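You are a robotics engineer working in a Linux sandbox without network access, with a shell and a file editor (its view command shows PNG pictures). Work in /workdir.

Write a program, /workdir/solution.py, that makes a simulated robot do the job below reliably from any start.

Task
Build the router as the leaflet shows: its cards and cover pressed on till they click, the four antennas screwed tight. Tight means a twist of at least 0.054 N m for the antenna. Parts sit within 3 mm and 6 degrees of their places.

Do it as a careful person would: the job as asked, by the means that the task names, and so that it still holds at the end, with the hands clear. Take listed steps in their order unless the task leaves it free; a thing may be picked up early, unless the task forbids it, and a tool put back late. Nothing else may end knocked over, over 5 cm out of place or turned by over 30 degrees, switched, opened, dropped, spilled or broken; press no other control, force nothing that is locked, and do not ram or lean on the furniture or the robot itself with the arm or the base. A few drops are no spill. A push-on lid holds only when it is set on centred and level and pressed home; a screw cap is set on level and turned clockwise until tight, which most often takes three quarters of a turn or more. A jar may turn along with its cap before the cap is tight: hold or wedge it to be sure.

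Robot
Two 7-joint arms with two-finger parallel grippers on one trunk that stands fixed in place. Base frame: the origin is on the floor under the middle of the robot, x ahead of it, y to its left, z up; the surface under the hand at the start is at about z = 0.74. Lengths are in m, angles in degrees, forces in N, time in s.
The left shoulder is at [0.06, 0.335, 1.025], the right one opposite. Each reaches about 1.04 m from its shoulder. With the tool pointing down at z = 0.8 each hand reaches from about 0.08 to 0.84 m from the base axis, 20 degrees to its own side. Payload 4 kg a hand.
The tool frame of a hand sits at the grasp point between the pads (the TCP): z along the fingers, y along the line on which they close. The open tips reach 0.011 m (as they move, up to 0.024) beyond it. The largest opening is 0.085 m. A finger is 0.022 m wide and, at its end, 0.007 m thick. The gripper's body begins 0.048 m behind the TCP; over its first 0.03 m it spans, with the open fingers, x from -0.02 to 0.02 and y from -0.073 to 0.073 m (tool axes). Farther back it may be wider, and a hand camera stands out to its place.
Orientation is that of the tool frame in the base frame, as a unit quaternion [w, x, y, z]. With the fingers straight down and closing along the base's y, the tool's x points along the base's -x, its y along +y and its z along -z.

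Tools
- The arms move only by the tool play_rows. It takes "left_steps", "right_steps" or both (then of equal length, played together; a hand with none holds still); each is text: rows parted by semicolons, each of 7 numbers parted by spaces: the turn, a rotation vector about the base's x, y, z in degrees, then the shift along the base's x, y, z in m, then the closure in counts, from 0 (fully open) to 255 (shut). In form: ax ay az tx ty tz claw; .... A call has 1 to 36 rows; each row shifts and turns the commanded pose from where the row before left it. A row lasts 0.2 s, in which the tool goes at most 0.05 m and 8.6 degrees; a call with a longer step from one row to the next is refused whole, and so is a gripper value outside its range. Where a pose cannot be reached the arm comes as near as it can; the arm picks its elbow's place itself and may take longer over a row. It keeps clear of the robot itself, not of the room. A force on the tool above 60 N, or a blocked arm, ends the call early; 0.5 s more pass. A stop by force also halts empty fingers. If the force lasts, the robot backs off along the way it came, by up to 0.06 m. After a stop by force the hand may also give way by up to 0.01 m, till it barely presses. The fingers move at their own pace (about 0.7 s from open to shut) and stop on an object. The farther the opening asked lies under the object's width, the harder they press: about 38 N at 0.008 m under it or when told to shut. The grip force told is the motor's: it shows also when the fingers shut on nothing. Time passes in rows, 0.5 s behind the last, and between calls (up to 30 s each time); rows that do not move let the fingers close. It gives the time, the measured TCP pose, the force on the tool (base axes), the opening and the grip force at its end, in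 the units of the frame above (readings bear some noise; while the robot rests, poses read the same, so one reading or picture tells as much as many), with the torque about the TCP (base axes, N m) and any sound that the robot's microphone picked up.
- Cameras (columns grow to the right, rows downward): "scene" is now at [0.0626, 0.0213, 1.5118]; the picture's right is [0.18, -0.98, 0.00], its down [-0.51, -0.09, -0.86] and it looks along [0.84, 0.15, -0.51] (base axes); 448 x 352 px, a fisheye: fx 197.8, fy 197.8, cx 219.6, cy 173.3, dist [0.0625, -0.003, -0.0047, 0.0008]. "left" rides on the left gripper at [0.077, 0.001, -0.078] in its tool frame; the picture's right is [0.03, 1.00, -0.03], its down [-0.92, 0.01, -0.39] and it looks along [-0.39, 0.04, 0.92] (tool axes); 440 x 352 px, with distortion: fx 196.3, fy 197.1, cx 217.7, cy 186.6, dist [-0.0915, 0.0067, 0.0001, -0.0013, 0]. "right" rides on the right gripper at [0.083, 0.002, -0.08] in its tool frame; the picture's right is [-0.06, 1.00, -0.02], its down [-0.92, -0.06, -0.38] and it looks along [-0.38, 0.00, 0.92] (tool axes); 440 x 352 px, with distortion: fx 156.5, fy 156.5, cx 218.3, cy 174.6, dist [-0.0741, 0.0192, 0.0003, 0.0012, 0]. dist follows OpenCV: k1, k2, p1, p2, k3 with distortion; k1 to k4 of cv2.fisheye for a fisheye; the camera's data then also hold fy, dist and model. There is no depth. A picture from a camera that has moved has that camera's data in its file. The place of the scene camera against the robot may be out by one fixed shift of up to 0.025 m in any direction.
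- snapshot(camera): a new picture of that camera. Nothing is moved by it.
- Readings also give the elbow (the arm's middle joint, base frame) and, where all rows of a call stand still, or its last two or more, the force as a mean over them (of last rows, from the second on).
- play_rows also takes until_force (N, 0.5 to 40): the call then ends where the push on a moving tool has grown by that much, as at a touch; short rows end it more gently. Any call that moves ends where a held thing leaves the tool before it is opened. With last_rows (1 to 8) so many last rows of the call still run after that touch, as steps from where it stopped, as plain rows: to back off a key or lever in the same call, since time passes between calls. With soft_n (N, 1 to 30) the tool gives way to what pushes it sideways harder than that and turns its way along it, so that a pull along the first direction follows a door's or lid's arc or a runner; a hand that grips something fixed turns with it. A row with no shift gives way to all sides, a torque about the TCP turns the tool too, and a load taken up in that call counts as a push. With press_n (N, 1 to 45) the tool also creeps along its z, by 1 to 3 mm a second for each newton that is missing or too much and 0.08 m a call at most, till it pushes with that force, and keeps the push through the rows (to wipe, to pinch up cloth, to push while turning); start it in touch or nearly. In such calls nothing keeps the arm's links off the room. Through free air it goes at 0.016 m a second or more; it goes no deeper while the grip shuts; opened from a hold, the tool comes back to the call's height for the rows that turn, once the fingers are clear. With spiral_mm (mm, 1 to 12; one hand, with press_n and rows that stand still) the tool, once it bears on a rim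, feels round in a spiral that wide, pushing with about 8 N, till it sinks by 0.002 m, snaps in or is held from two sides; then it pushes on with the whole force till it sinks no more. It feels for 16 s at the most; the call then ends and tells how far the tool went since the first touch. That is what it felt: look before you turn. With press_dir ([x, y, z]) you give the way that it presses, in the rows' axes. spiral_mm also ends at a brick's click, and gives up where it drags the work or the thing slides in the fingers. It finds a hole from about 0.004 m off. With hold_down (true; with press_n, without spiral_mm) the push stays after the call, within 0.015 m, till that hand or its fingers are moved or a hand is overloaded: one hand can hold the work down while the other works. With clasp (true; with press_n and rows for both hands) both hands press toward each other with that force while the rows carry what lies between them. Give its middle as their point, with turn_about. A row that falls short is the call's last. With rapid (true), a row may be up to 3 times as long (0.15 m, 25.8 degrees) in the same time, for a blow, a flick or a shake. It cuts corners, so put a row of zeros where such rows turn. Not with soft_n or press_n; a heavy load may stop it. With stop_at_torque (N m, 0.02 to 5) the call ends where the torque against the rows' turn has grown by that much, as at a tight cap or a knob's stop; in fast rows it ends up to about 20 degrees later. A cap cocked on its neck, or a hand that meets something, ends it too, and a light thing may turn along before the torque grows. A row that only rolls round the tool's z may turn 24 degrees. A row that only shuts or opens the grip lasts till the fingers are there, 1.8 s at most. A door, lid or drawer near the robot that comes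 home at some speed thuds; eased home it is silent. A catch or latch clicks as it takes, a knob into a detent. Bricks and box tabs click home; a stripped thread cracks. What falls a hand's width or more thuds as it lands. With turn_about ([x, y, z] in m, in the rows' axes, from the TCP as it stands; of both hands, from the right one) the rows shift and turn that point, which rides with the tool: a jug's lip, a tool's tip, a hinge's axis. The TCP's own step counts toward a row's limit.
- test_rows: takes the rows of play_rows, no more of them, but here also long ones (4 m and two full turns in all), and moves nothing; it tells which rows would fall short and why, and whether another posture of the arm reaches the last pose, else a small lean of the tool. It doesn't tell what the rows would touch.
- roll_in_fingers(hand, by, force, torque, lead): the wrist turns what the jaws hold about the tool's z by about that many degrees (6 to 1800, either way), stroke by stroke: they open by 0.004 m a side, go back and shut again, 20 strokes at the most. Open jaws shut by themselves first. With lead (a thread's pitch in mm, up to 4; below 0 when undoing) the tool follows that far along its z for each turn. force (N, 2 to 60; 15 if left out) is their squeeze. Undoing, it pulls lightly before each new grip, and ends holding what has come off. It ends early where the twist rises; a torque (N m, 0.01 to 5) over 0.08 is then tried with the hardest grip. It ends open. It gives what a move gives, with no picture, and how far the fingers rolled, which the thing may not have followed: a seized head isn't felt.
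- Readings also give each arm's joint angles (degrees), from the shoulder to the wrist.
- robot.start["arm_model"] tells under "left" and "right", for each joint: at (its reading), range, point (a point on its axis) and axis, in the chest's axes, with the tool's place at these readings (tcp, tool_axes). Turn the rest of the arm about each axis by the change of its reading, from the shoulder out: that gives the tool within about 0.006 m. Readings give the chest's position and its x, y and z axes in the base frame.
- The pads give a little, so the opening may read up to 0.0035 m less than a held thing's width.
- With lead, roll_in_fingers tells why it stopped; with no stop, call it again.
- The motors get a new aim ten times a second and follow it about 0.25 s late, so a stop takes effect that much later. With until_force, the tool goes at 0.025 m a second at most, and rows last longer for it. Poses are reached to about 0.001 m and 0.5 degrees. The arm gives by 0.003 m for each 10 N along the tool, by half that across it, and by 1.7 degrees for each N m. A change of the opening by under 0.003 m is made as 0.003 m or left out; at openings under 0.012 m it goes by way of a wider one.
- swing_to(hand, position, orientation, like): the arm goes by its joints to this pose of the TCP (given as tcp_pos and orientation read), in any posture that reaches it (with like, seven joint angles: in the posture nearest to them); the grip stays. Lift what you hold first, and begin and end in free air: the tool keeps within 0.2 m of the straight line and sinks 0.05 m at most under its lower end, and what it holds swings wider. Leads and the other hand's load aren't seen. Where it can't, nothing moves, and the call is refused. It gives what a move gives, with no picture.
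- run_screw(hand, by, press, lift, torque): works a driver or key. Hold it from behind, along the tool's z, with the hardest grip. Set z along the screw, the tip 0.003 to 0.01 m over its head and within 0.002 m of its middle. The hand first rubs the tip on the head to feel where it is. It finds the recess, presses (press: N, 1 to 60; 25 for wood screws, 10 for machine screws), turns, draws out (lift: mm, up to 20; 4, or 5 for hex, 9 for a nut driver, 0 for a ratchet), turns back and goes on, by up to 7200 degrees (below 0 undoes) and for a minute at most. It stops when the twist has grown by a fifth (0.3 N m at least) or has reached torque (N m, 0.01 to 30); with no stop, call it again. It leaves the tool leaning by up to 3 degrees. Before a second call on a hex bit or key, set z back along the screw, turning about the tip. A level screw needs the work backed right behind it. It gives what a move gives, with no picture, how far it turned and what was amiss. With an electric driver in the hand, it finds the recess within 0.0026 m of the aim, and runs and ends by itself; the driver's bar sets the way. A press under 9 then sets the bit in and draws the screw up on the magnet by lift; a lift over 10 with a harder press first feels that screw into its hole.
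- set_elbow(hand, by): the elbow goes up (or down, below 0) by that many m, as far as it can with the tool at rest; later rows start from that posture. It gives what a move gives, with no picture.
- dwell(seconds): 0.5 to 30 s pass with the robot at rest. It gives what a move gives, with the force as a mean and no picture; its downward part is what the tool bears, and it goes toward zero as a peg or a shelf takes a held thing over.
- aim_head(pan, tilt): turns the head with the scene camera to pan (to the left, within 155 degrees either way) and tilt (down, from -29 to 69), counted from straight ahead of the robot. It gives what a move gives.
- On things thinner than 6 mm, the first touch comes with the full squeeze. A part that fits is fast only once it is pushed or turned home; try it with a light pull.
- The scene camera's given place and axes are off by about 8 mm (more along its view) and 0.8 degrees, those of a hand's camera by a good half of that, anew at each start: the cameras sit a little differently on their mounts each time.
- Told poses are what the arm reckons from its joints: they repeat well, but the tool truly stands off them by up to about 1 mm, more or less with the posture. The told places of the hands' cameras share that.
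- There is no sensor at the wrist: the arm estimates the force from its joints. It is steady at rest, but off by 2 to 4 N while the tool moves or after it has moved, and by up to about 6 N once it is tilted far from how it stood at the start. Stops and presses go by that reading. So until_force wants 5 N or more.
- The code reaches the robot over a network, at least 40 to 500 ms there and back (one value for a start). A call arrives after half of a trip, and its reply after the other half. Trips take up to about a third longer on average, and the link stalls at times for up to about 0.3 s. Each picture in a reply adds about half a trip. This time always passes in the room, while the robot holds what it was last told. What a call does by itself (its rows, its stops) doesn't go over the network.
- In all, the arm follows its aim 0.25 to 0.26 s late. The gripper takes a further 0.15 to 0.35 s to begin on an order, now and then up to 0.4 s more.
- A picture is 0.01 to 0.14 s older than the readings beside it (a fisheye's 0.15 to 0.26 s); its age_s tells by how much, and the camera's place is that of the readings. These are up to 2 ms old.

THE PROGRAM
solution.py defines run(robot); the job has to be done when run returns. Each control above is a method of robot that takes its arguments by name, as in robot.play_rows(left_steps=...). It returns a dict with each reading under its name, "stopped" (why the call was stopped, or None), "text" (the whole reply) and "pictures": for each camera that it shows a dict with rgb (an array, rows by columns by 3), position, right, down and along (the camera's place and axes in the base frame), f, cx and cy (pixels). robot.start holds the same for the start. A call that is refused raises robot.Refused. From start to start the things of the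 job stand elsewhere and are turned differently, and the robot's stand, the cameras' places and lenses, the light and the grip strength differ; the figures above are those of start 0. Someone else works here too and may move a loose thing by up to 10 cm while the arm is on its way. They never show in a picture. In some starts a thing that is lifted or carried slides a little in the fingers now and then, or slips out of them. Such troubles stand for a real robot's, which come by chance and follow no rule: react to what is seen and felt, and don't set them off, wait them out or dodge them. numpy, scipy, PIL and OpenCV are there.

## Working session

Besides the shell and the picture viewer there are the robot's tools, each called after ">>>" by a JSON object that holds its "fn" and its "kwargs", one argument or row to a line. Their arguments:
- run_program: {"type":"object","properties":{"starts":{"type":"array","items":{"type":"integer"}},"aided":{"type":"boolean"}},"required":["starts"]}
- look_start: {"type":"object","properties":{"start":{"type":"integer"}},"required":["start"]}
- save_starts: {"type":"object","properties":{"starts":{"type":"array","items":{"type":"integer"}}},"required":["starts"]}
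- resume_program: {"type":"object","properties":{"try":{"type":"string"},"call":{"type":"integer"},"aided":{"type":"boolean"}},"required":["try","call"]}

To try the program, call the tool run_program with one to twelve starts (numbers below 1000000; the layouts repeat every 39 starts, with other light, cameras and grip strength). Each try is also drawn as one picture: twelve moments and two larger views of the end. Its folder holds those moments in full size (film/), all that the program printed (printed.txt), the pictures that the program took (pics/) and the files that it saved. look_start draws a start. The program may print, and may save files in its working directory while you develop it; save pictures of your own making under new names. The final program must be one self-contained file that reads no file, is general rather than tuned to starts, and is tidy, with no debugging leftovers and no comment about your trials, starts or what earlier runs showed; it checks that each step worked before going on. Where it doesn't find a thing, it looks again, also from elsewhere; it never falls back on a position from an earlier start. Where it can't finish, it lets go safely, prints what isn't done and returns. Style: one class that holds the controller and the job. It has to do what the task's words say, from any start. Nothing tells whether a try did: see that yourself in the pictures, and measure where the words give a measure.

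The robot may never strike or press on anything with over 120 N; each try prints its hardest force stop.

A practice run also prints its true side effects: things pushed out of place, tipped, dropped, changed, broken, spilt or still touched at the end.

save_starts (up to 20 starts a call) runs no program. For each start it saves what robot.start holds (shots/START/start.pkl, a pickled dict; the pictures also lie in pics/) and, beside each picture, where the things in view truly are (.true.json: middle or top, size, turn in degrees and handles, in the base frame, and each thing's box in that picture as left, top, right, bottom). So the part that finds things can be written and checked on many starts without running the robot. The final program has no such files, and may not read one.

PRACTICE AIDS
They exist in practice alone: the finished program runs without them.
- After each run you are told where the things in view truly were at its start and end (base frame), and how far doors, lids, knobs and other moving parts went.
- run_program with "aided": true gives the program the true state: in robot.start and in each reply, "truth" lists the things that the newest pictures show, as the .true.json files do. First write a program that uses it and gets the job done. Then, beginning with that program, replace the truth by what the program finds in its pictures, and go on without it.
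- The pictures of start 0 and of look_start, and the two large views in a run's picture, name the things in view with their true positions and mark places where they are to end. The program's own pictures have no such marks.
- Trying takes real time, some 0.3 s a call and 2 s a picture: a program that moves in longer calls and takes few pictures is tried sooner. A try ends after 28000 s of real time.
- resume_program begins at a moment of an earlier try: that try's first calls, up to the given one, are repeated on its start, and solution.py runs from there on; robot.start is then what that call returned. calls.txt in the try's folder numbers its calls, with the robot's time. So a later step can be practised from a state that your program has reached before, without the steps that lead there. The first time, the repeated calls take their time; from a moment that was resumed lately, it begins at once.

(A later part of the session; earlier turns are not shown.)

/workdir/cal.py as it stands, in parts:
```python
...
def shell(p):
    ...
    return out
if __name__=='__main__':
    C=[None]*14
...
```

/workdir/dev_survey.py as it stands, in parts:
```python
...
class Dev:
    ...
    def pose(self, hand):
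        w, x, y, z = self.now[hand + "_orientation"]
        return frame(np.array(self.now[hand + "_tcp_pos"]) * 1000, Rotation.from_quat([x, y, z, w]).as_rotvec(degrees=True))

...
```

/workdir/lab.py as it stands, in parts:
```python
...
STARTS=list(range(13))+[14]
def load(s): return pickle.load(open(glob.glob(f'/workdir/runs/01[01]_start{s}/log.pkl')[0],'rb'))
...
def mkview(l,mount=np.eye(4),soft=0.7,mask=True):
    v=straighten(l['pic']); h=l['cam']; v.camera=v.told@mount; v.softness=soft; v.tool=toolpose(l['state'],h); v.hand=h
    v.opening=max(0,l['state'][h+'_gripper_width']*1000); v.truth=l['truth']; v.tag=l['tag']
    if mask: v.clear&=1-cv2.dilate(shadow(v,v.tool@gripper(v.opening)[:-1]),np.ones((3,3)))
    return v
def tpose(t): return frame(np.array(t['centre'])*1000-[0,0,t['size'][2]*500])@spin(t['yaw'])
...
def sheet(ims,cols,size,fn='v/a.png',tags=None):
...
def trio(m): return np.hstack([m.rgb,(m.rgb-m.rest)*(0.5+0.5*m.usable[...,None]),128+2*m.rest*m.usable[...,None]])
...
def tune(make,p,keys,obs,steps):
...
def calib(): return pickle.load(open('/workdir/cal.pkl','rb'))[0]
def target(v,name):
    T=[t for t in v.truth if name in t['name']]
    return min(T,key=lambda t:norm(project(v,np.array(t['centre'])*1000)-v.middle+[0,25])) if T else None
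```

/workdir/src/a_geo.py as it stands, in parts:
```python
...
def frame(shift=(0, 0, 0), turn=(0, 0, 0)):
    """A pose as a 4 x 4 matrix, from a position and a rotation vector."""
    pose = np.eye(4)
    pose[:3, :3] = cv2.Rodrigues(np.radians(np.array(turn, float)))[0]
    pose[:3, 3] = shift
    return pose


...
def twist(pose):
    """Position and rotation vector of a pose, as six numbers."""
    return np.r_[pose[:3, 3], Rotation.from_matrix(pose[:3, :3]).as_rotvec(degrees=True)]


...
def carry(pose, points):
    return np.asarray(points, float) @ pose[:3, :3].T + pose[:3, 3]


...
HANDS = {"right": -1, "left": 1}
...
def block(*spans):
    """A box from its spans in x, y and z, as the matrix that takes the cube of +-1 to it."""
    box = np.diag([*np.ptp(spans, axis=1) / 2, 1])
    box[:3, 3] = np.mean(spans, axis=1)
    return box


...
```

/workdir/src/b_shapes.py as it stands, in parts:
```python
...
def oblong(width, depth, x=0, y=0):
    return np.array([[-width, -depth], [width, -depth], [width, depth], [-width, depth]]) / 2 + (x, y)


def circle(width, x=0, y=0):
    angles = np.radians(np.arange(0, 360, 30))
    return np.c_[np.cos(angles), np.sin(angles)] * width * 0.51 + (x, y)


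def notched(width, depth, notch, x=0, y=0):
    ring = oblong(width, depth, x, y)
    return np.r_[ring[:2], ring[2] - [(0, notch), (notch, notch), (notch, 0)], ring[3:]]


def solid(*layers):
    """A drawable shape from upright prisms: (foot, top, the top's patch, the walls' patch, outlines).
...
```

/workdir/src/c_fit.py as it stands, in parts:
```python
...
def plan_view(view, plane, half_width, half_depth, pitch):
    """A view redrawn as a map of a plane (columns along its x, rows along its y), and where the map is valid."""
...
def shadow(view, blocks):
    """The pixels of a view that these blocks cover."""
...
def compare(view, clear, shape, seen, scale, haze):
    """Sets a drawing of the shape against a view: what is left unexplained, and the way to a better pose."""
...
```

View /workdir/v/a.png

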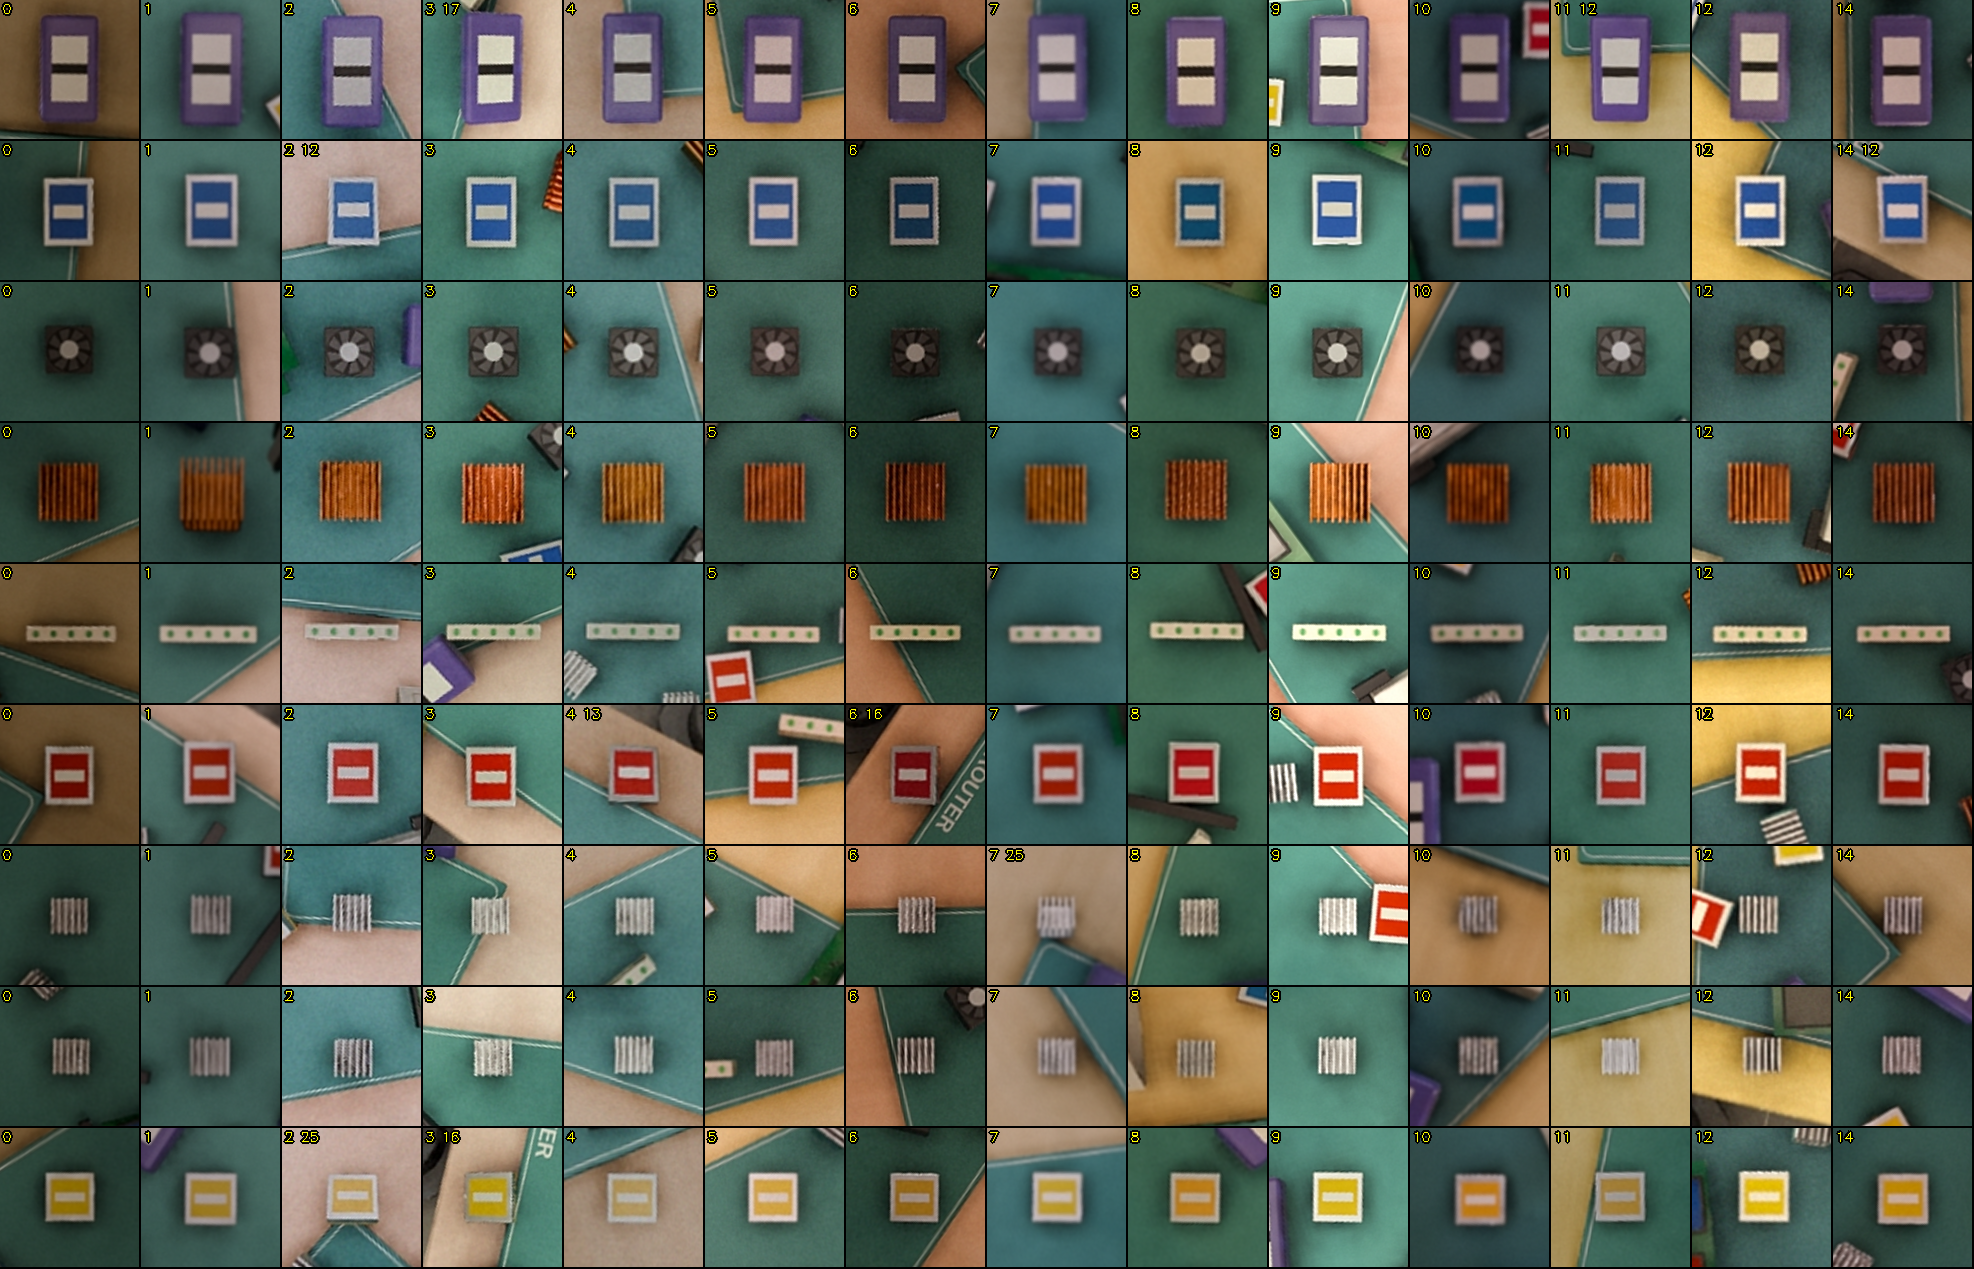

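```bash
cd /workdir && cat > t3.py <<'E'
from lab import *
C=calib();ims=[]
def S(s): return np.diag([C[s]['scale']]*3+[1])
for s in (12,0,5):
    L=load(s)
    for l in L:
        if l['tag']=='cover':
            v=mkview(l,C[s]['left'][1]); t=target(v,'cover'); ims.append(plan_view(v,tpose(t)@S(s)@frame((0,0,19)),150,100,0.5)[0][::-1])
    l=[l for l in L if 'main' in l['tag']][0]; v=mkview(l,C[s]['right'][1]); t=target(v,'main'); ims.append(plan_view(v,tpose(t)@S(s)@frame((0,0,2)),105,70,0.35)[0][::-1])
for s,i in ((12,1),(0,0),(5,2)):
    l=[l for l in load(s) if l['tag']=='ant'][i]; ims.append(l['pic']['rgb'][50:210,100:340])
sheet(ims,3,(601,401))
E
python3 t3.py
```

```text
(no output)
```

View /workdir/v/a.png

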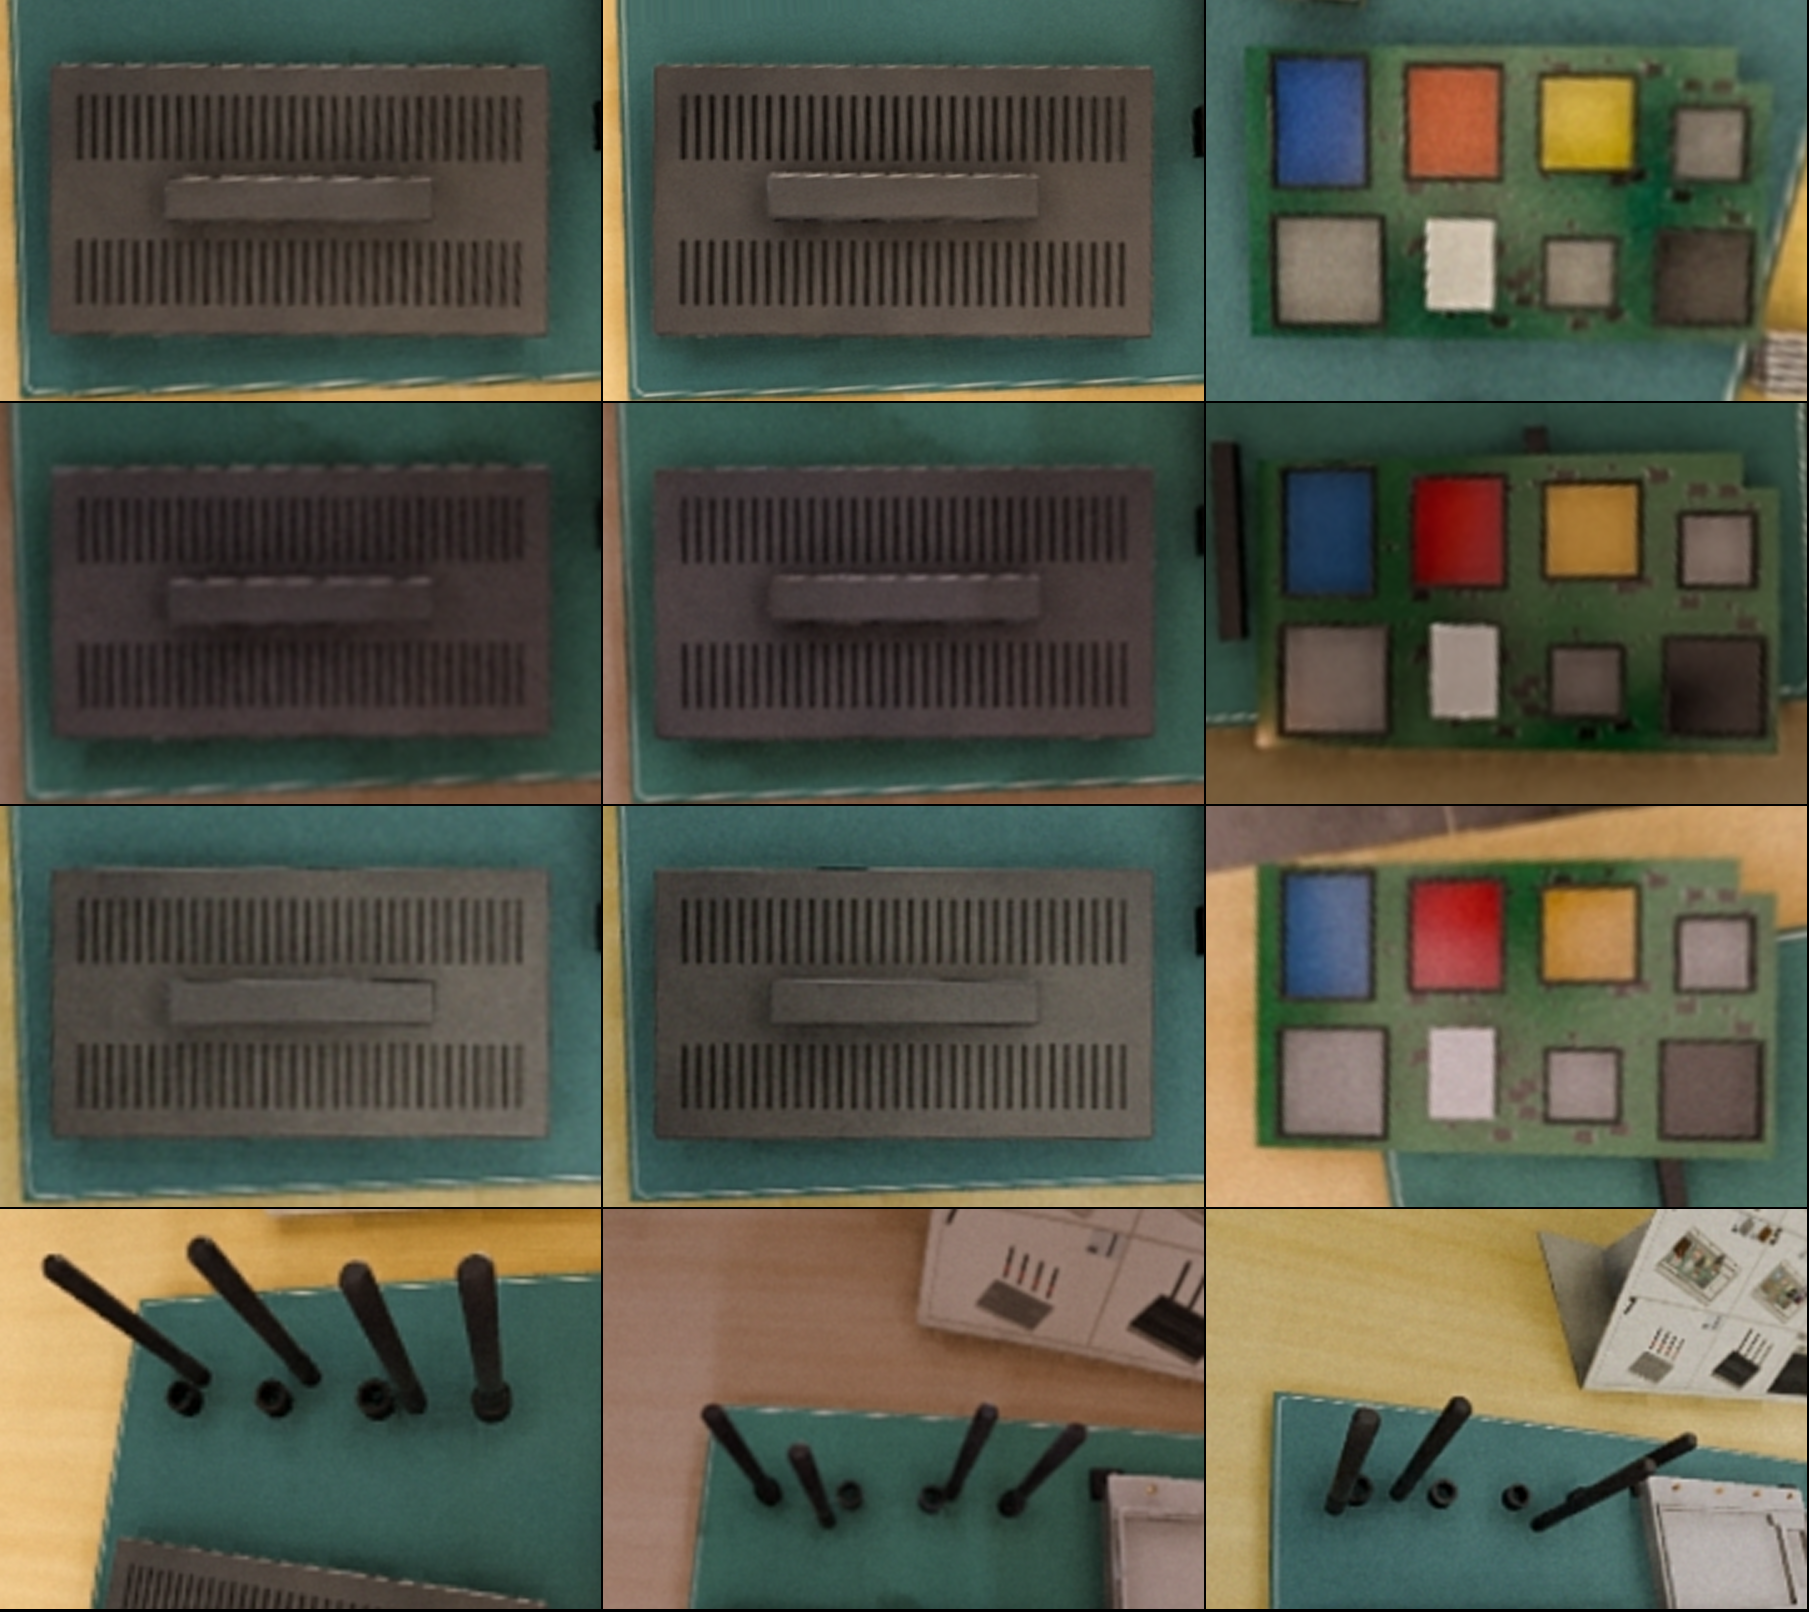

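```bash
cd /workdir && cat > parts.py <<'E'
from lab import *
from multiprocessing import Pool
C=calib()
def card(L):
    return lambda p: solid((0,p['b'],'base','baseside',[oblong(30,L)]),(p['b'],p['h'],'metal','side',[oblong(p['w'],p['l'])]),(p['h'],p['h'],'label',None,[oblong(p['lw'],p['ll'])]),(p['h'],p['h'],'stripe',None,[oblong(p['sw'],p['sl'])]))
def sink(W,H,n):
    return lambda p: solid((0,p['b'],'base','baseside',[oblong(W,W)]),(p['b'],H,'fin','finside',[oblong(p['t'],p['l'],x) for x in np.linspace(-1,1,n)*p['x']]))
def fan(p): return solid((0,p['h'],'black','side',[oblong(p['w'],p['w'])]),(p['h'],p['h'],'blades',None,[circle(p['d'])]),(p['h'],p['h2'],'hub',None,[circle(p['hub'])]))
def battery(p): return solid((p['z0'],p['z1'],'edge','side',[oblong(p['w'],p['l'])]),(p['h'],p['h'],'purple',None,[oblong(p['w']-p['r'],p['l']-p['r'])]),(p['h'],p['h'],'white',None,[oblong(p['lw'],p['ll'])]),(p['h'],p['h'],'black',None,[oblong(p['lw'],p['sl'])]))
def guide(p): return solid((0,p['h'],'cream','side',[oblong(p['w'],p['l'])]),(p['h'],p['h'],'green',None,[circle(p['d'],p['x']*i/2) for i in range(-2,3)]))
def cover(p): return solid((0,p['h'],'grey','side',[oblong(p['w'],p['l'])]),(p['h'],p['h'],'black',None,[oblong(p['vt'],p['vl'],x,p['vy']*k) for x in np.linspace(-1,1,32)*p['vx'] for k in(-1,1)]),(p['h'],31,'handle','hside',[oblong(p['hw'],p['hl'])]))
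def antenna(p): return solid((0,p['z'],'black','black',[circle(p['d0'])]),(p['z'],p['h'],'black','black',[circle(p['d1'])]),(p['h'],140,'black','black',[circle(p['d2'])]))
SK={'blue':(30,42),'red':(30,36),'yellow':(30,30),'s1':(22,22),'copper':(36,36),'s2':(22,22),'fan':(30,30)}
def board(p):
    L=[(0,p['t'],'green','edge',[notched(p['W'],p['H'],p['n'],p['ox'],p['oy'])])];rings=[]
    for n,(w,h) in SK.items():
        x,y=p[n+'x'],p[n+'y']
        L.append((p['t'],p['t']+p['pad'],n,None,[oblong(w+p['in'],h+p['in'],x,y)]))
        rings+=[oblong(w+p['out'],h+p['out'],x,y),oblong(w+p['in'],h+p['in'],x,y)[::-1]]
    can=oblong(p['cw'],p['ch'],p['cx'],p['cy'])
    return solid(*L,(p['t']+p['pad'],p['rim'],'rim','rimside',rings),(p['t'],p['rim'],None,'canside',[can]),(p['rim'],p['top'],'can','canside',[can]))
M={'blue':(card(42),dict(b=2,h=9,w=29.5,l=41.5,lw=23,ll=35,sw=18,sl=8)),'red':(card(36),dict(b=2,h=9,w=29.5,l=35.5,lw=23,ll=29,sw=18,sl=7)),'yellow':(card(30),dict(b=2,h=9,w=29.5,l=29.5,lw=23,ll=23,sw=18,sl=6)),
 'copper':(sink(36,18,8),dict(b=3,t=1.5,l=36,x=17.2)),'small':(sink(22,15,6),dict(b=3,t=1.5,l=22,x=10.2)),'fan':(fan,dict(h=11.5,h2=12,w=30,d=27,hub=11)),
 'battery':(battery,dict(z0=1,z1=17.5,h=19,w=37,l=68,r=5,lw=22,ll=42,sl=5.5)),'guide':(guide,dict(h=20,w=56,l=9,d=4,x=22)),
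 'cover':(cover,dict(h=19,w=250,l=136,vt=2.5,vl=32,vy=36,vx=110,hw=125,hl=20)),'antenna':(antenna,dict(z=20,d0=13,d1=12,h=136,d2=7)),
 'main':(board,dict(t=2,pad=0.3,W=181,H=102,n=11.5,ox=0,oy=0,out=4.3,rim=5.3,top=16,cw=22,ch=30,cx=-14,cy=-20.6,bluex=-64,bluey=26,redx=-18,redy=26,yellowx=28,yellowy=26,s1x=70,s1y=19,s2x=26,s2y=-26,copperx=-62,coppery=-26,fanx=69,fany=-27,**{'in':1.1}))}
def sized(t): return tpose(t)@block(*[(-500*x,500*x) for x in t['size'][:2]],(0,t['size'][2]*1000))
def job(n):
    make,p=M[n]; h='left' if n in('cover','antenna') else 'right'; items=[]
    for s in STARTS:
        if C[s][h][2]>0.65: continue
        L=load(s); t=target(mkview([l for l in L if l['tag'].replace('ant','antenna').count(n)][0]),n)
        if t['tilt'] and n!='main': continue
        P=tpose(t); S=[]
        for l in L:
            if l['cam']!=h or not any(u['centre']==t['centre'] for u in l['truth']): continue
            if norm(np.array(l['pic']['position'])*1000-P[:3,3])>{'cover':380,'antenna':380,'main':230}.get(n,215): continue
            v=mkview(l,C[s][h][1]); own=shadow(v,[sized(t)])
            cl=v.clear&(1-cv2.dilate(shadow(v,[sized(u) for u in l['truth'] if u['centre']!=t['centre'] and 'teal' not in u['name'] and 'leaf' not in u['name']]),np.ones((3,3))))
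            if (own&cl).sum()>0.85*own.sum()>0: S.append((v,cl))
        if len(S)>=2: items.append([P,C[s]['scale'],S[:5],P,s])
    items=items[:{'main':5,'cover':5}.get(n,10)]
    import io,contextlib
    buf=io.StringIO()
    with contextlib.redirect_stdout(buf):
      for rep in range(4):
        m=make(p)
        for it in items: it[3]=fit(m,it[0],it[1],it[2],[2,2,.2,.05,.05,2] if n!='main' else [3,3,2,5,5,3],[1.5,0.5] if rep==0 else [0.3],guess=it[3]).pose
        if rep<3: p=tune(make,p,[k for k in p if n!='main' or k not in('ox','oy','t','pad')],[(v,cl,it[3],it[1]) for it in items for v,cl in it[2][:3 if n=='main' else 5]],(0.6 if rep<2 else 0.4,))
    e=np.array([twist(inv(it[0])@it[3]) for it in items])
    print(n,len(items),sum(len(it[2]) for it in items),buf.getvalue().splitlines()[-1],e.mean(0),e.std(0),flush=True)
    return p,[trio(compare(v,cl,m,inv(v.camera)@it[3],it[1],0)) for it in items[:4] for v,cl in it[2][-1:]]
if __name__=='__main__':
    with Pool(2) as pool: R=pool.map(job,list(M)[::-1],1)
    pickle.dump(R,open('parts.pkl','wb'))
    sheet(sum([r[1] for r in R],[]),4,(495,150))
E
timeout 575 python3 parts.py
```

```text
antenna 10 44 {'z': 20.4, 'd0': 11.6, 'd1': 11.2, 'h': 137.9, 'd2': 8.1} 21258 [ 0.11  0.13  0.25 -0.01  0.03  0.46] [0.49 0.73 0.25 0.05 0.04 3.42]
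cover 5 22 {'h': 18.7, 'w': 248.8, 'l': 133.9, 'vt': 2.1, 'vl': 32.1, 'vy': 36.1, 'vx': 109.3, 'hw': 125.9, 'hl': 19.9} 84044 [-2.91 -0.26  0.83 -0.03  0.08  0.08] [3.5  0.7  0.23 0.05 0.08 0.25]
guide 10 35 {'h': 20.8, 'w': 55.6, 'l': 8.7, 'd': 4.0, 'x': 22.0} 30015 [ 0.01  0.46  0.61 -0.    0.   -0.28] [0.57 0.67 0.25 0.09 0.01 0.34]
battery 9 32 {'z0': 3.2, 'z1': 18.5, 'h': 20.3, 'w': 35.5, 'l': 66.1, 'r': 4.6, 'lw': 22.2, 'll': 40.2, 'sl': 5.9} 58443 [-0.27 -0.01  0.44  0.02 -0.02 -0.2 ] [0.61 0.95 0.18 0.03 0.07 0.38]
fan 10 46 {'h': 12.6, 'h2': 13.0, 'w': 29.1, 'd': 24.8, 'hub': 11.5} 40428 [ 0.24 -0.17  0.59 -0.    0.01  0.1 ] [0.87 0.5  0.26 0.01 0.01 0.23]
small 10 37 {'b': 4.6, 't': 1.3, 'l': 21.8, 'x': 10.4} 42801 [-0.07  0.02  0.4   0.   -0.   -0.13] [0.92 0.67 0.29 0.01 0.01 0.18]
main 5 12 {'W': 181.4, 'H': 101.6, 'n': 11.6, 'out': 4.0, 'rim': 5.4, 'top': 16.0, 'cw': 21.5, 'ch': 29.8, 'cx': -13.9, 'cy': -20.8, 'bluex': -63.7, 'bluey': 25.7, 'redx': -17.8, 'redy': 25.8, 'yellowx': 28.2, 'yellowy': 25.9, 's1x': 70.1, 's1y': 18.9, 's2x': 26.1, 's2y': -25.9, 'copperx': -61.8, 'coppery': -26.0, 'fanx': 69.0, 'fany': -26.9, 'in': 1.1} 87823 [ 0.63 -1.43  0.87  0.54 -0.97 -0.06] [0.88 0.7  0.48 0.3  1.63 0.26]
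copper 10 37 {'b': 4.9, 't': 2.1, 'l': 34.8, 'x': 16.8} 100078 [ 0.03  0.05  0.2  -0.   -0.01 -0.06] [0.82 0.68 0.23 0.01 0.03 0.49]
yellow 10 42 {'b': 3.8, 'h': 9.6, 'w': 29.4, 'l': 29.4, 'lw': 23.4, 'll': 21.4, 'sw': 18.3, 'sl': 5.5} 36928 [-0.16 -0.01  0.58  0.    0.   -0.28] [0.7  0.49 0.43 0.01 0.02 0.39]
red 10 34 {'b': 0.6, 'h': 10.0, 'w': 29.5, 'l': 35.6, 'lw': 23.3, 'll': 27.4, 'sw': 18.6, 'sl': 7.1} 42873 [ 0.03 -0.06  0.29  0.01 -0.   -0.07] [0.84 0.9  0.26 0.05 0.01 0.33]
blue 10 41 {'b': 3.8, 'h': 9.8, 'w': 29.4, 'l': 41.4, 'lw': 23.4, 'll': 33.4, 'sw': 18.4, 'sl': 8.4} 49090 [-0.29 -0.43  0.55  0.    0.01 -0.06] [0.59 0.44 0.21 0.02 0.04 0.22]
```

View /workdir/v/a.png

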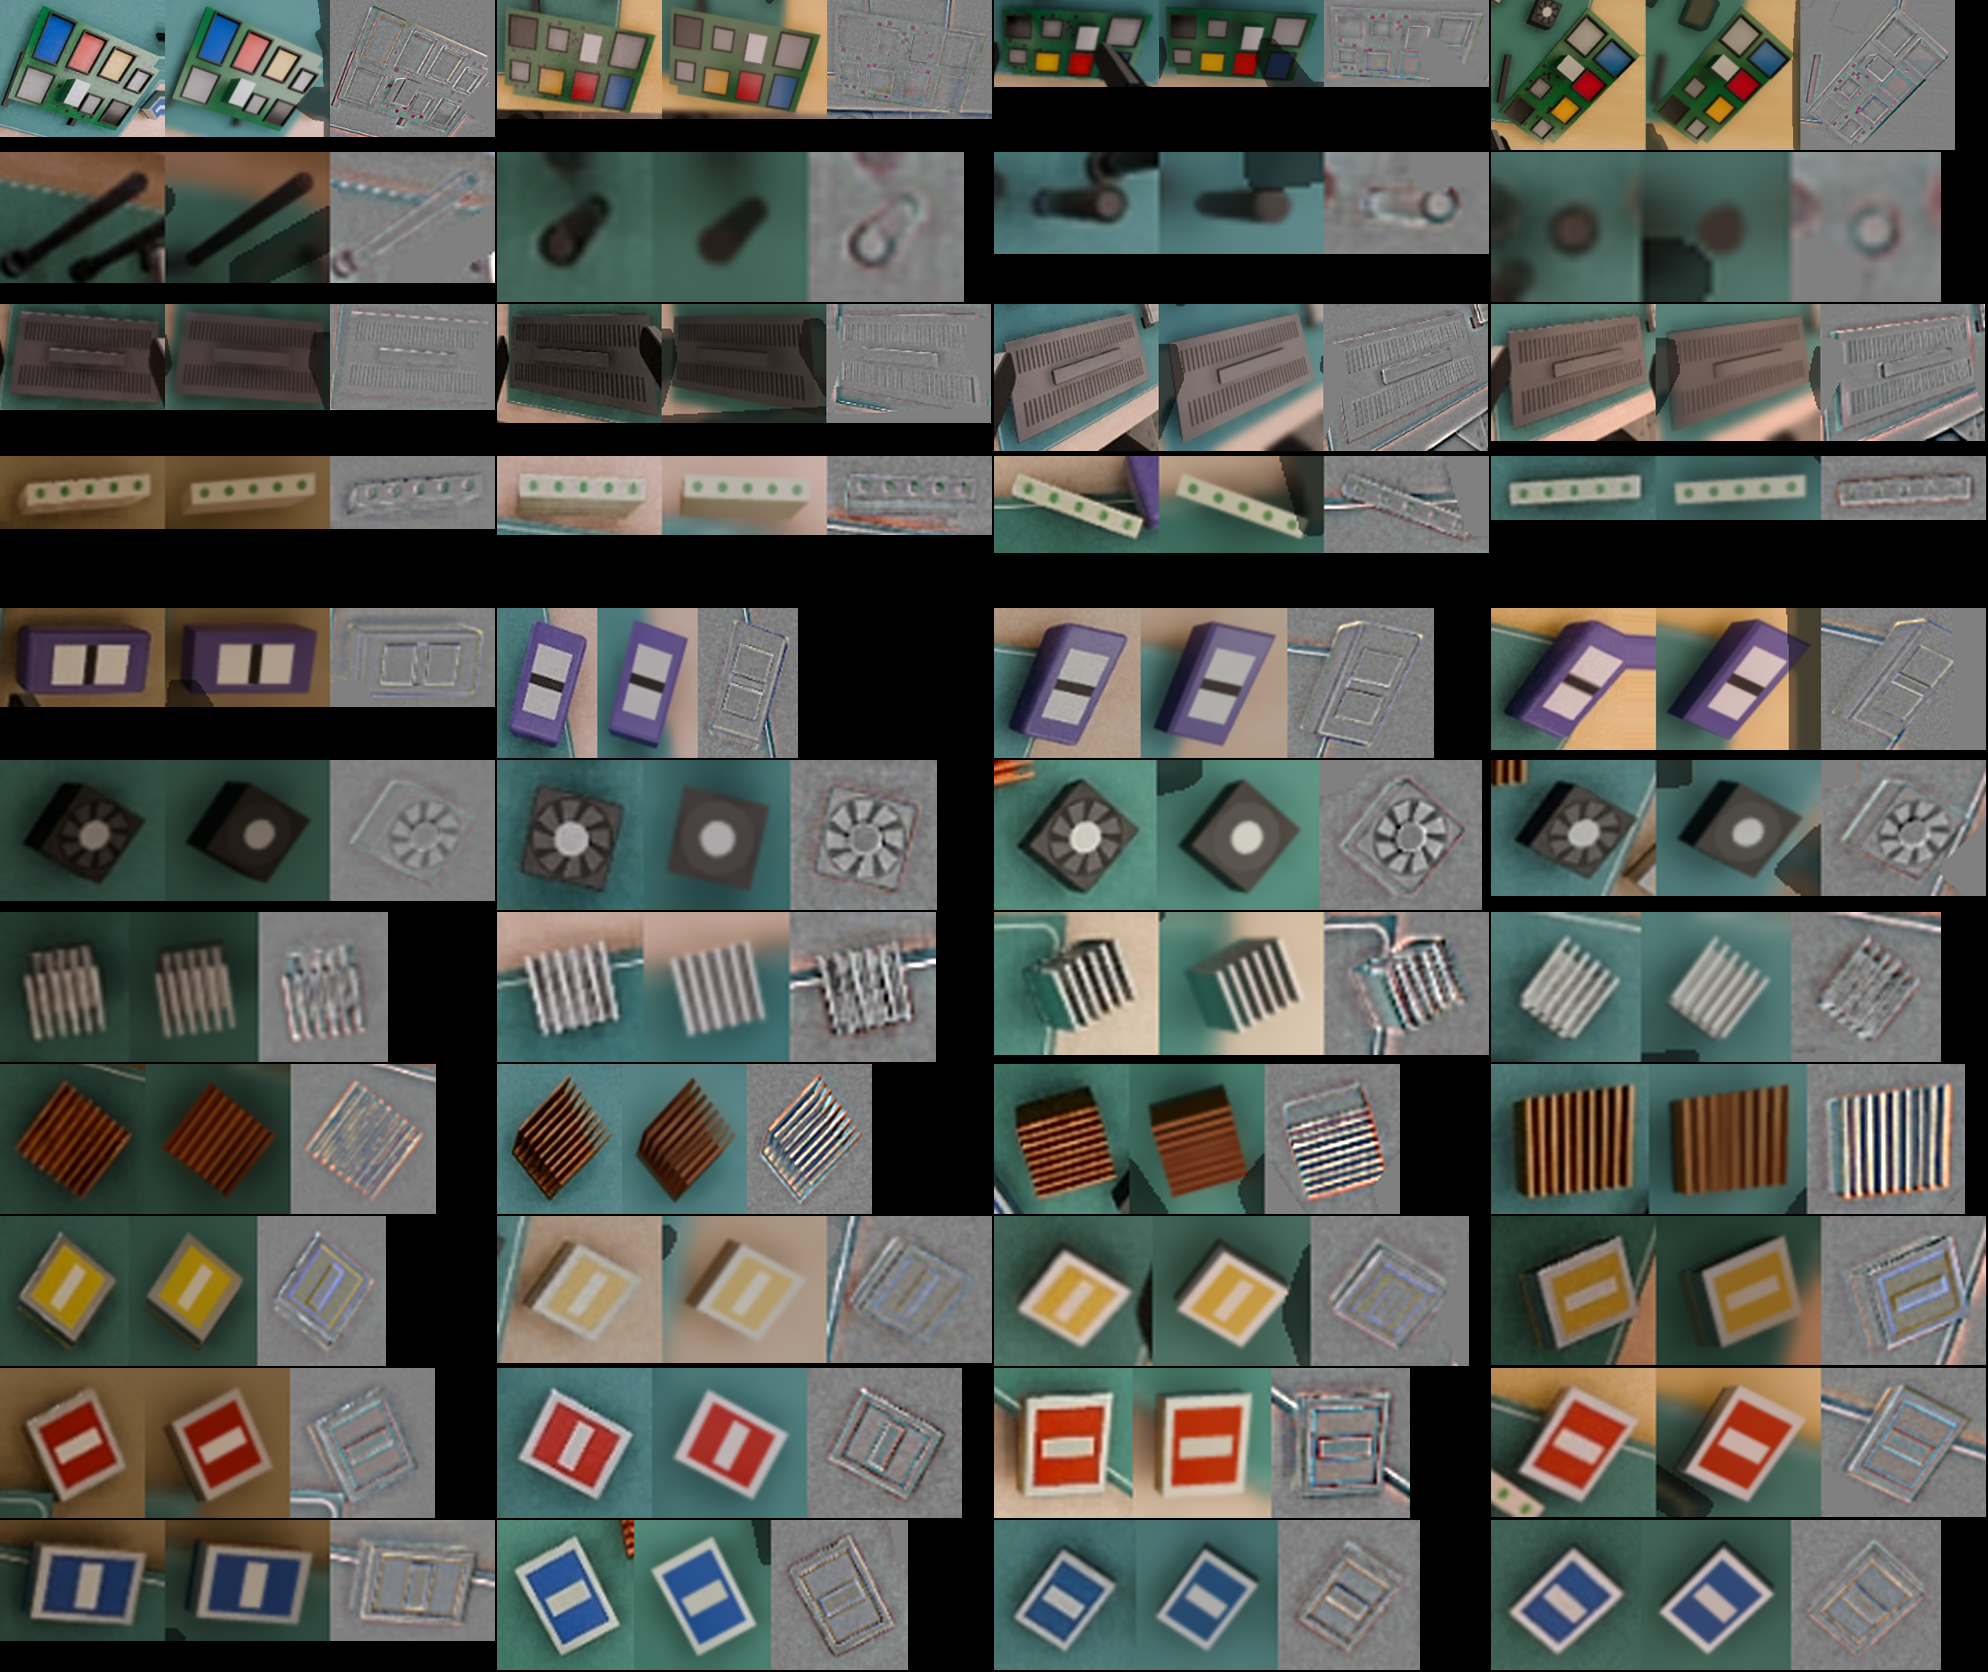

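```bash
cd /workdir && cat > t3.py <<'E'
from cal import *
C,p=pickle.load(open('cal.pkl','rb')); m=shell(p)
def job(s):
  L=load(s);R=[]
  for h in HANDS:
    P,M,_=C[s][h]; sc=C[s]['scale'];V=[mkview(l,M) for l in L if l['tag'] in('cal','touch') and l['cam']==h]
    r=fit(m,P,sc,[(v,v.clear) for v in V],[3,3,5,.01,.01,2,2],[0.3],[5,5,8,.6,.6,.6])
    z=[twist(inv(P)@fit(m,P,sc,[(v,v.clear)],[3,3,5,.01,.01,2],[0.3]).pose)[2] for v in (V[0],V[3],V[-1])]
    tz=carry(inv(P)@V[-1].tool,(-11,0,24.7))[2]
    R.append(np.r_[twist(inv(P)@r.pose)[:3],100*(r.scale/sc-1),z,tz-9*sc,r.doubt[2]]);print(s,h,R[-1],flush=True)
  return R
with Pool(2) as pool: R=np.vstack(pool.map(job,STARTS))
print(R.mean(0),R.std(0))
E
python3 t3.py | tail -12
```

```text
10 right [ 0.01  0.02 -0.12  0.04  0.28 -0.11  0.05 -0.36  0.12]
8 left [ 0.13  0.19 -1.15 -0.53 -0.33 -0.2   0.45 -0.79  0.12]
10 left [ 0.06  0.08 -0.47 -0.23 -0.05  0.15  0.13 -0.01  0.12]
9 right [ 0.05 -0.03  0.32 -0.74 -0.46  0.04  1.08  0.37  0.11]
11 right [ 0.05  0.07 -0.13 -0.94 -0.66 -0.07  1.04  0.25  0.12]
9 left [ 0.02 -0.    0.35 -0.75 -0.56  0.03  0.81  0.89  0.12]
11 left [ 0.09  0.02 -0.29 -0.54 -0.15  0.01  0.6   0.05  0.12]
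12 right [-0.02 -0.04  0.43 -0.76 -0.22  0.24  0.97  0.85  0.12]
12 left [ 0.09  0.06 -0.15 -0.77 -0.6  -0.01  0.96  0.6   0.12]
14 right [-0.04  0.11 -0.33 -0.49 -0.24  0.07  0.03  0.51  0.13]
14 left [ 0.14  0.09 -0.69 -0.43 -0.62  0.05  0.39  0.17  0.12]
[ 0.03  0.08 -0.37 -0.62 -0.47 -0.03  0.61  0.06  0.12] [0.06 0.06 0.38 0.2  0.28 0.16 0.31 0.47 0.  ]
```

```bash
cd /workdir && cat > t3.py <<'E'
from cal import *
C,p=pickle.load(open('cal.pkl','rb'))
for k in p:
    if k not in 'deck bz f bf gf lip st'.split(): p[k]*=0.9938
p.update(deck=17.6,f=9.6,bf=9.6,gf=9.6,lip=23,st=25,bt=7)
def job(a):
  s,p,c=a; m=shell(p); L=load(s)
  for h in HANDS:
    P,M,soft=c[h]; sc=c['scale'];V=[mkview(l,M) for l in L if l['tag'] in('cal','touch') and l['cam']==h]
    r=fit(m,P,sc,[(v,v.clear) for v in V],[3,3,.1,.01,.01,2,.02],[0.3],[5,5,8,.6,.6,.6])
    c[h]=(r.pose,M@r.shifted,soft); c['d'+h]=(r.pose[2,3]-P[2,3],100*(r.scale/sc-1))
  return c
with Pool(2) as pool: C=dict(zip(STARTS,pool.map(job,[(s,p,C[s]) for s in STARTS])))
R=np.array([C[s]['d'+h] for s in STARTS for h in HANDS]);print(R.mean(0),R.std(0))
obs=[]
for s in STARTS:
    L=load(s)
    for h in HANDS:
        P,M,soft=C[s][h]
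        if soft<0.65:
            l=[l for l in L if l['tag'] in('cal','touch') and l['cam']==h][[2,7,4,7,3,7][(s+HANDS[h]*3//2)%6]]; v=mkview(l,M,soft); obs.append((v,v.clear,P,C[s]['scale']))
p=tune(shell,p,list(p),obs,(0.5,))
pickle.dump((C,p),open('cal.pkl','wb'))
for s in(12,0,5):
    l=[l for l in load(s) if l['tag']=='cover'][1]; v=mkview(l,C[s]['left'][1]); t=target(v,'cover')
    g=plan_view(v,tpose(t)@np.diag([C[s]['scale']]*3+[1])@frame((0,36,18.5)),120,10,0.25)[0].mean((0,2))
    from scipy.signal import find_peaks
    x=find_peaks(-g,prominence=4,distance=18)[0]/4-120; print(len(x),x[[0,-1]],np.diff(x).mean())
E
python3 t3.py
```

```text
[-0.05 -0.  ] [0.12 0.  ]
{'w': 183.1, 'h': 104.4, 'n': 12.2, 'x': -24.3, 'y': -5.1, 'bw': 38.5, 'bh': 69.3, 'bx': 95.3, 'by': -6.0, 'gw': 57.2, 'gh': 11.6, 'gx': -24.4, 'gy': -66.7, 'W': 247.8, 'H': 158.5, 'deck': 17.8, 'bt': 6.5, 'bl': 17.7, 'bz': 11.2, 'f': 9.7, 'bf': 9.5, 'gf': 10.1, 'lip': 22.9, 'lw': 241.8, 'lh': 128.1, 'ly': -12.2, 'lt': 2.0, 'st': 25.2, 'sd': 4.9, 'sp': 93.1, 'sy': 67.5} 413316
32 [-109.5  109. ] 7.048387096774194
32 [-109.25  109.25] 7.048387096774194
32 [-109.    109.25] 7.040322580645161
```

```bash
cd /workdir && sed -i "s/sink(36,18,8)/sink(36,18,9)/; s/e.mean(0),e.std(0),flush/e.mean(0),e.std(0),e[:,0] if n=='cover' else '',flush/; s/vx=110/vx=109.2/; s/h=19,w=250,l=136/h=18,w=248,l=134/; s/\[1.5,0.5\] if rep==0/[1.5,0.5][n=='cover':] if rep==0/" parts.py && timeout 575 python3 parts.py
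```

```text
antenna 10 45 {'z': 19.6, 'd0': 12.1, 'd1': 11.2, 'h': 137.3, 'd2': 7.5} 21484 [ 0.05  0.09 -0.01  0.    0.02  1.58] [0.41 0.75 0.2  0.06 0.04 4.46] 
cover 5 22 {'h': 18.0, 'w': 247.3, 'l': 132.8, 'vt': 2.2, 'vl': 31.8, 'vy': 36.0, 'vx': 109.0, 'hw': 124.3, 'hl': 20.6} 77425 [-0.26  0.14  0.65 -0.06  0.07 -0.01] [0.48 0.6  0.18 0.06 0.06 0.26] [ 0.22  0.14 -0.03 -1.   -0.64]
guide 10 35 {'h': 19.9, 'w': 55.7, 'l': 8.7, 'd': 3.9, 'x': 21.9} 28766 [ 0.07  0.41  0.15 -0.    0.01 -0.24] [0.53 0.62 0.22 0.08 0.02 0.35] 
battery 9 32 {'z0': 2.6, 'z1': 17.0, 'h': 19.4, 'w': 35.8, 'l': 66.4, 'r': 4.9, 'lw': 22.2, 'll': 40.2, 'sl': 5.9} 58718 [-0.29 -0.03 -0.09  0.01 -0.02 -0.16] [0.57 0.85 0.3  0.03 0.08 0.37] 
fan 10 46 {'h': 11.5, 'h2': 12.1, 'w': 29.3, 'd': 24.9, 'hub': 11.5} 39143 [ 0.21 -0.19  0.11 -0.   -0.    0.1 ] [0.88 0.5  0.25 0.01 0.01 0.24] 
small 10 37 {'b': 4.6, 't': 1.3, 'l': 22.0, 'x': 10.3} 42569 [ 0.11  0.05 -0.29  0.   -0.01 -0.13] [0.94 0.72 0.35 0.01 0.01 0.19] 
main 5 12 {'W': 181.0, 'H': 102.3, 'n': 11.9, 'out': 4.0, 'rim': 5.4, 'top': 16.0, 'cw': 21.6, 'ch': 29.6, 'cx': -13.9, 'cy': -20.9, 'bluex': -63.6, 'bluey': 25.8, 'redx': -17.7, 'redy': 25.8, 'yellowx': 28.2, 'yellowy': 25.9, 's1x': 70.1, 's1y': 18.9, 's2x': 26.1, 's2y': -26.0, 'copperx': -61.8, 'coppery': -26.0, 'fanx': 69.1, 'fany': -27.0, 'in': 1.1} 87471 [ 0.59 -1.49 -0.73  0.49 -0.99 -0.01] [0.85 0.71 0.42 0.24 1.6  0.24] 
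copper 10 37 {'b': 3.0, 't': 1.4, 'l': 35.4, 'x': 17.3} 56760 [-0.06  0.15 -0.08 -0.    0.01 -0.09] [0.3  0.64 0.29 0.03 0.04 0.28] 
yellow 10 42 {'b': 3.9, 'h': 8.8, 'w': 29.4, 'l': 29.2, 'lw': 23.4, 'll': 21.4, 'sw': 18.5, 'sl': 5.5} 35553 [-0.16  0.    0.12  0.01 -0.   -0.25] [0.65 0.47 0.45 0.02 0.02 0.39] 
red 10 34 {'b': 0.6, 'h': 9.0, 'w': 29.4, 'l': 35.5, 'lw': 23.3, 'll': 27.3, 'sw': 18.5, 'sl': 7.1} 40943 [ 0.02 -0.09 -0.01  0.02 -0.   -0.04] [0.82 0.83 0.29 0.04 0.01 0.3 ] 
blue 10 41 {'b': 3.4, 'h': 9.0, 'w': 29.4, 'l': 41.3, 'lw': 23.5, 'll': 33.4, 'sw': 18.5, 'sl': 8.4} 47110 [-0.28 -0.41 -0.02 -0.   -0.   -0.05] [0.59 0.38 0.23 0.03 0.04 0.28] 
```

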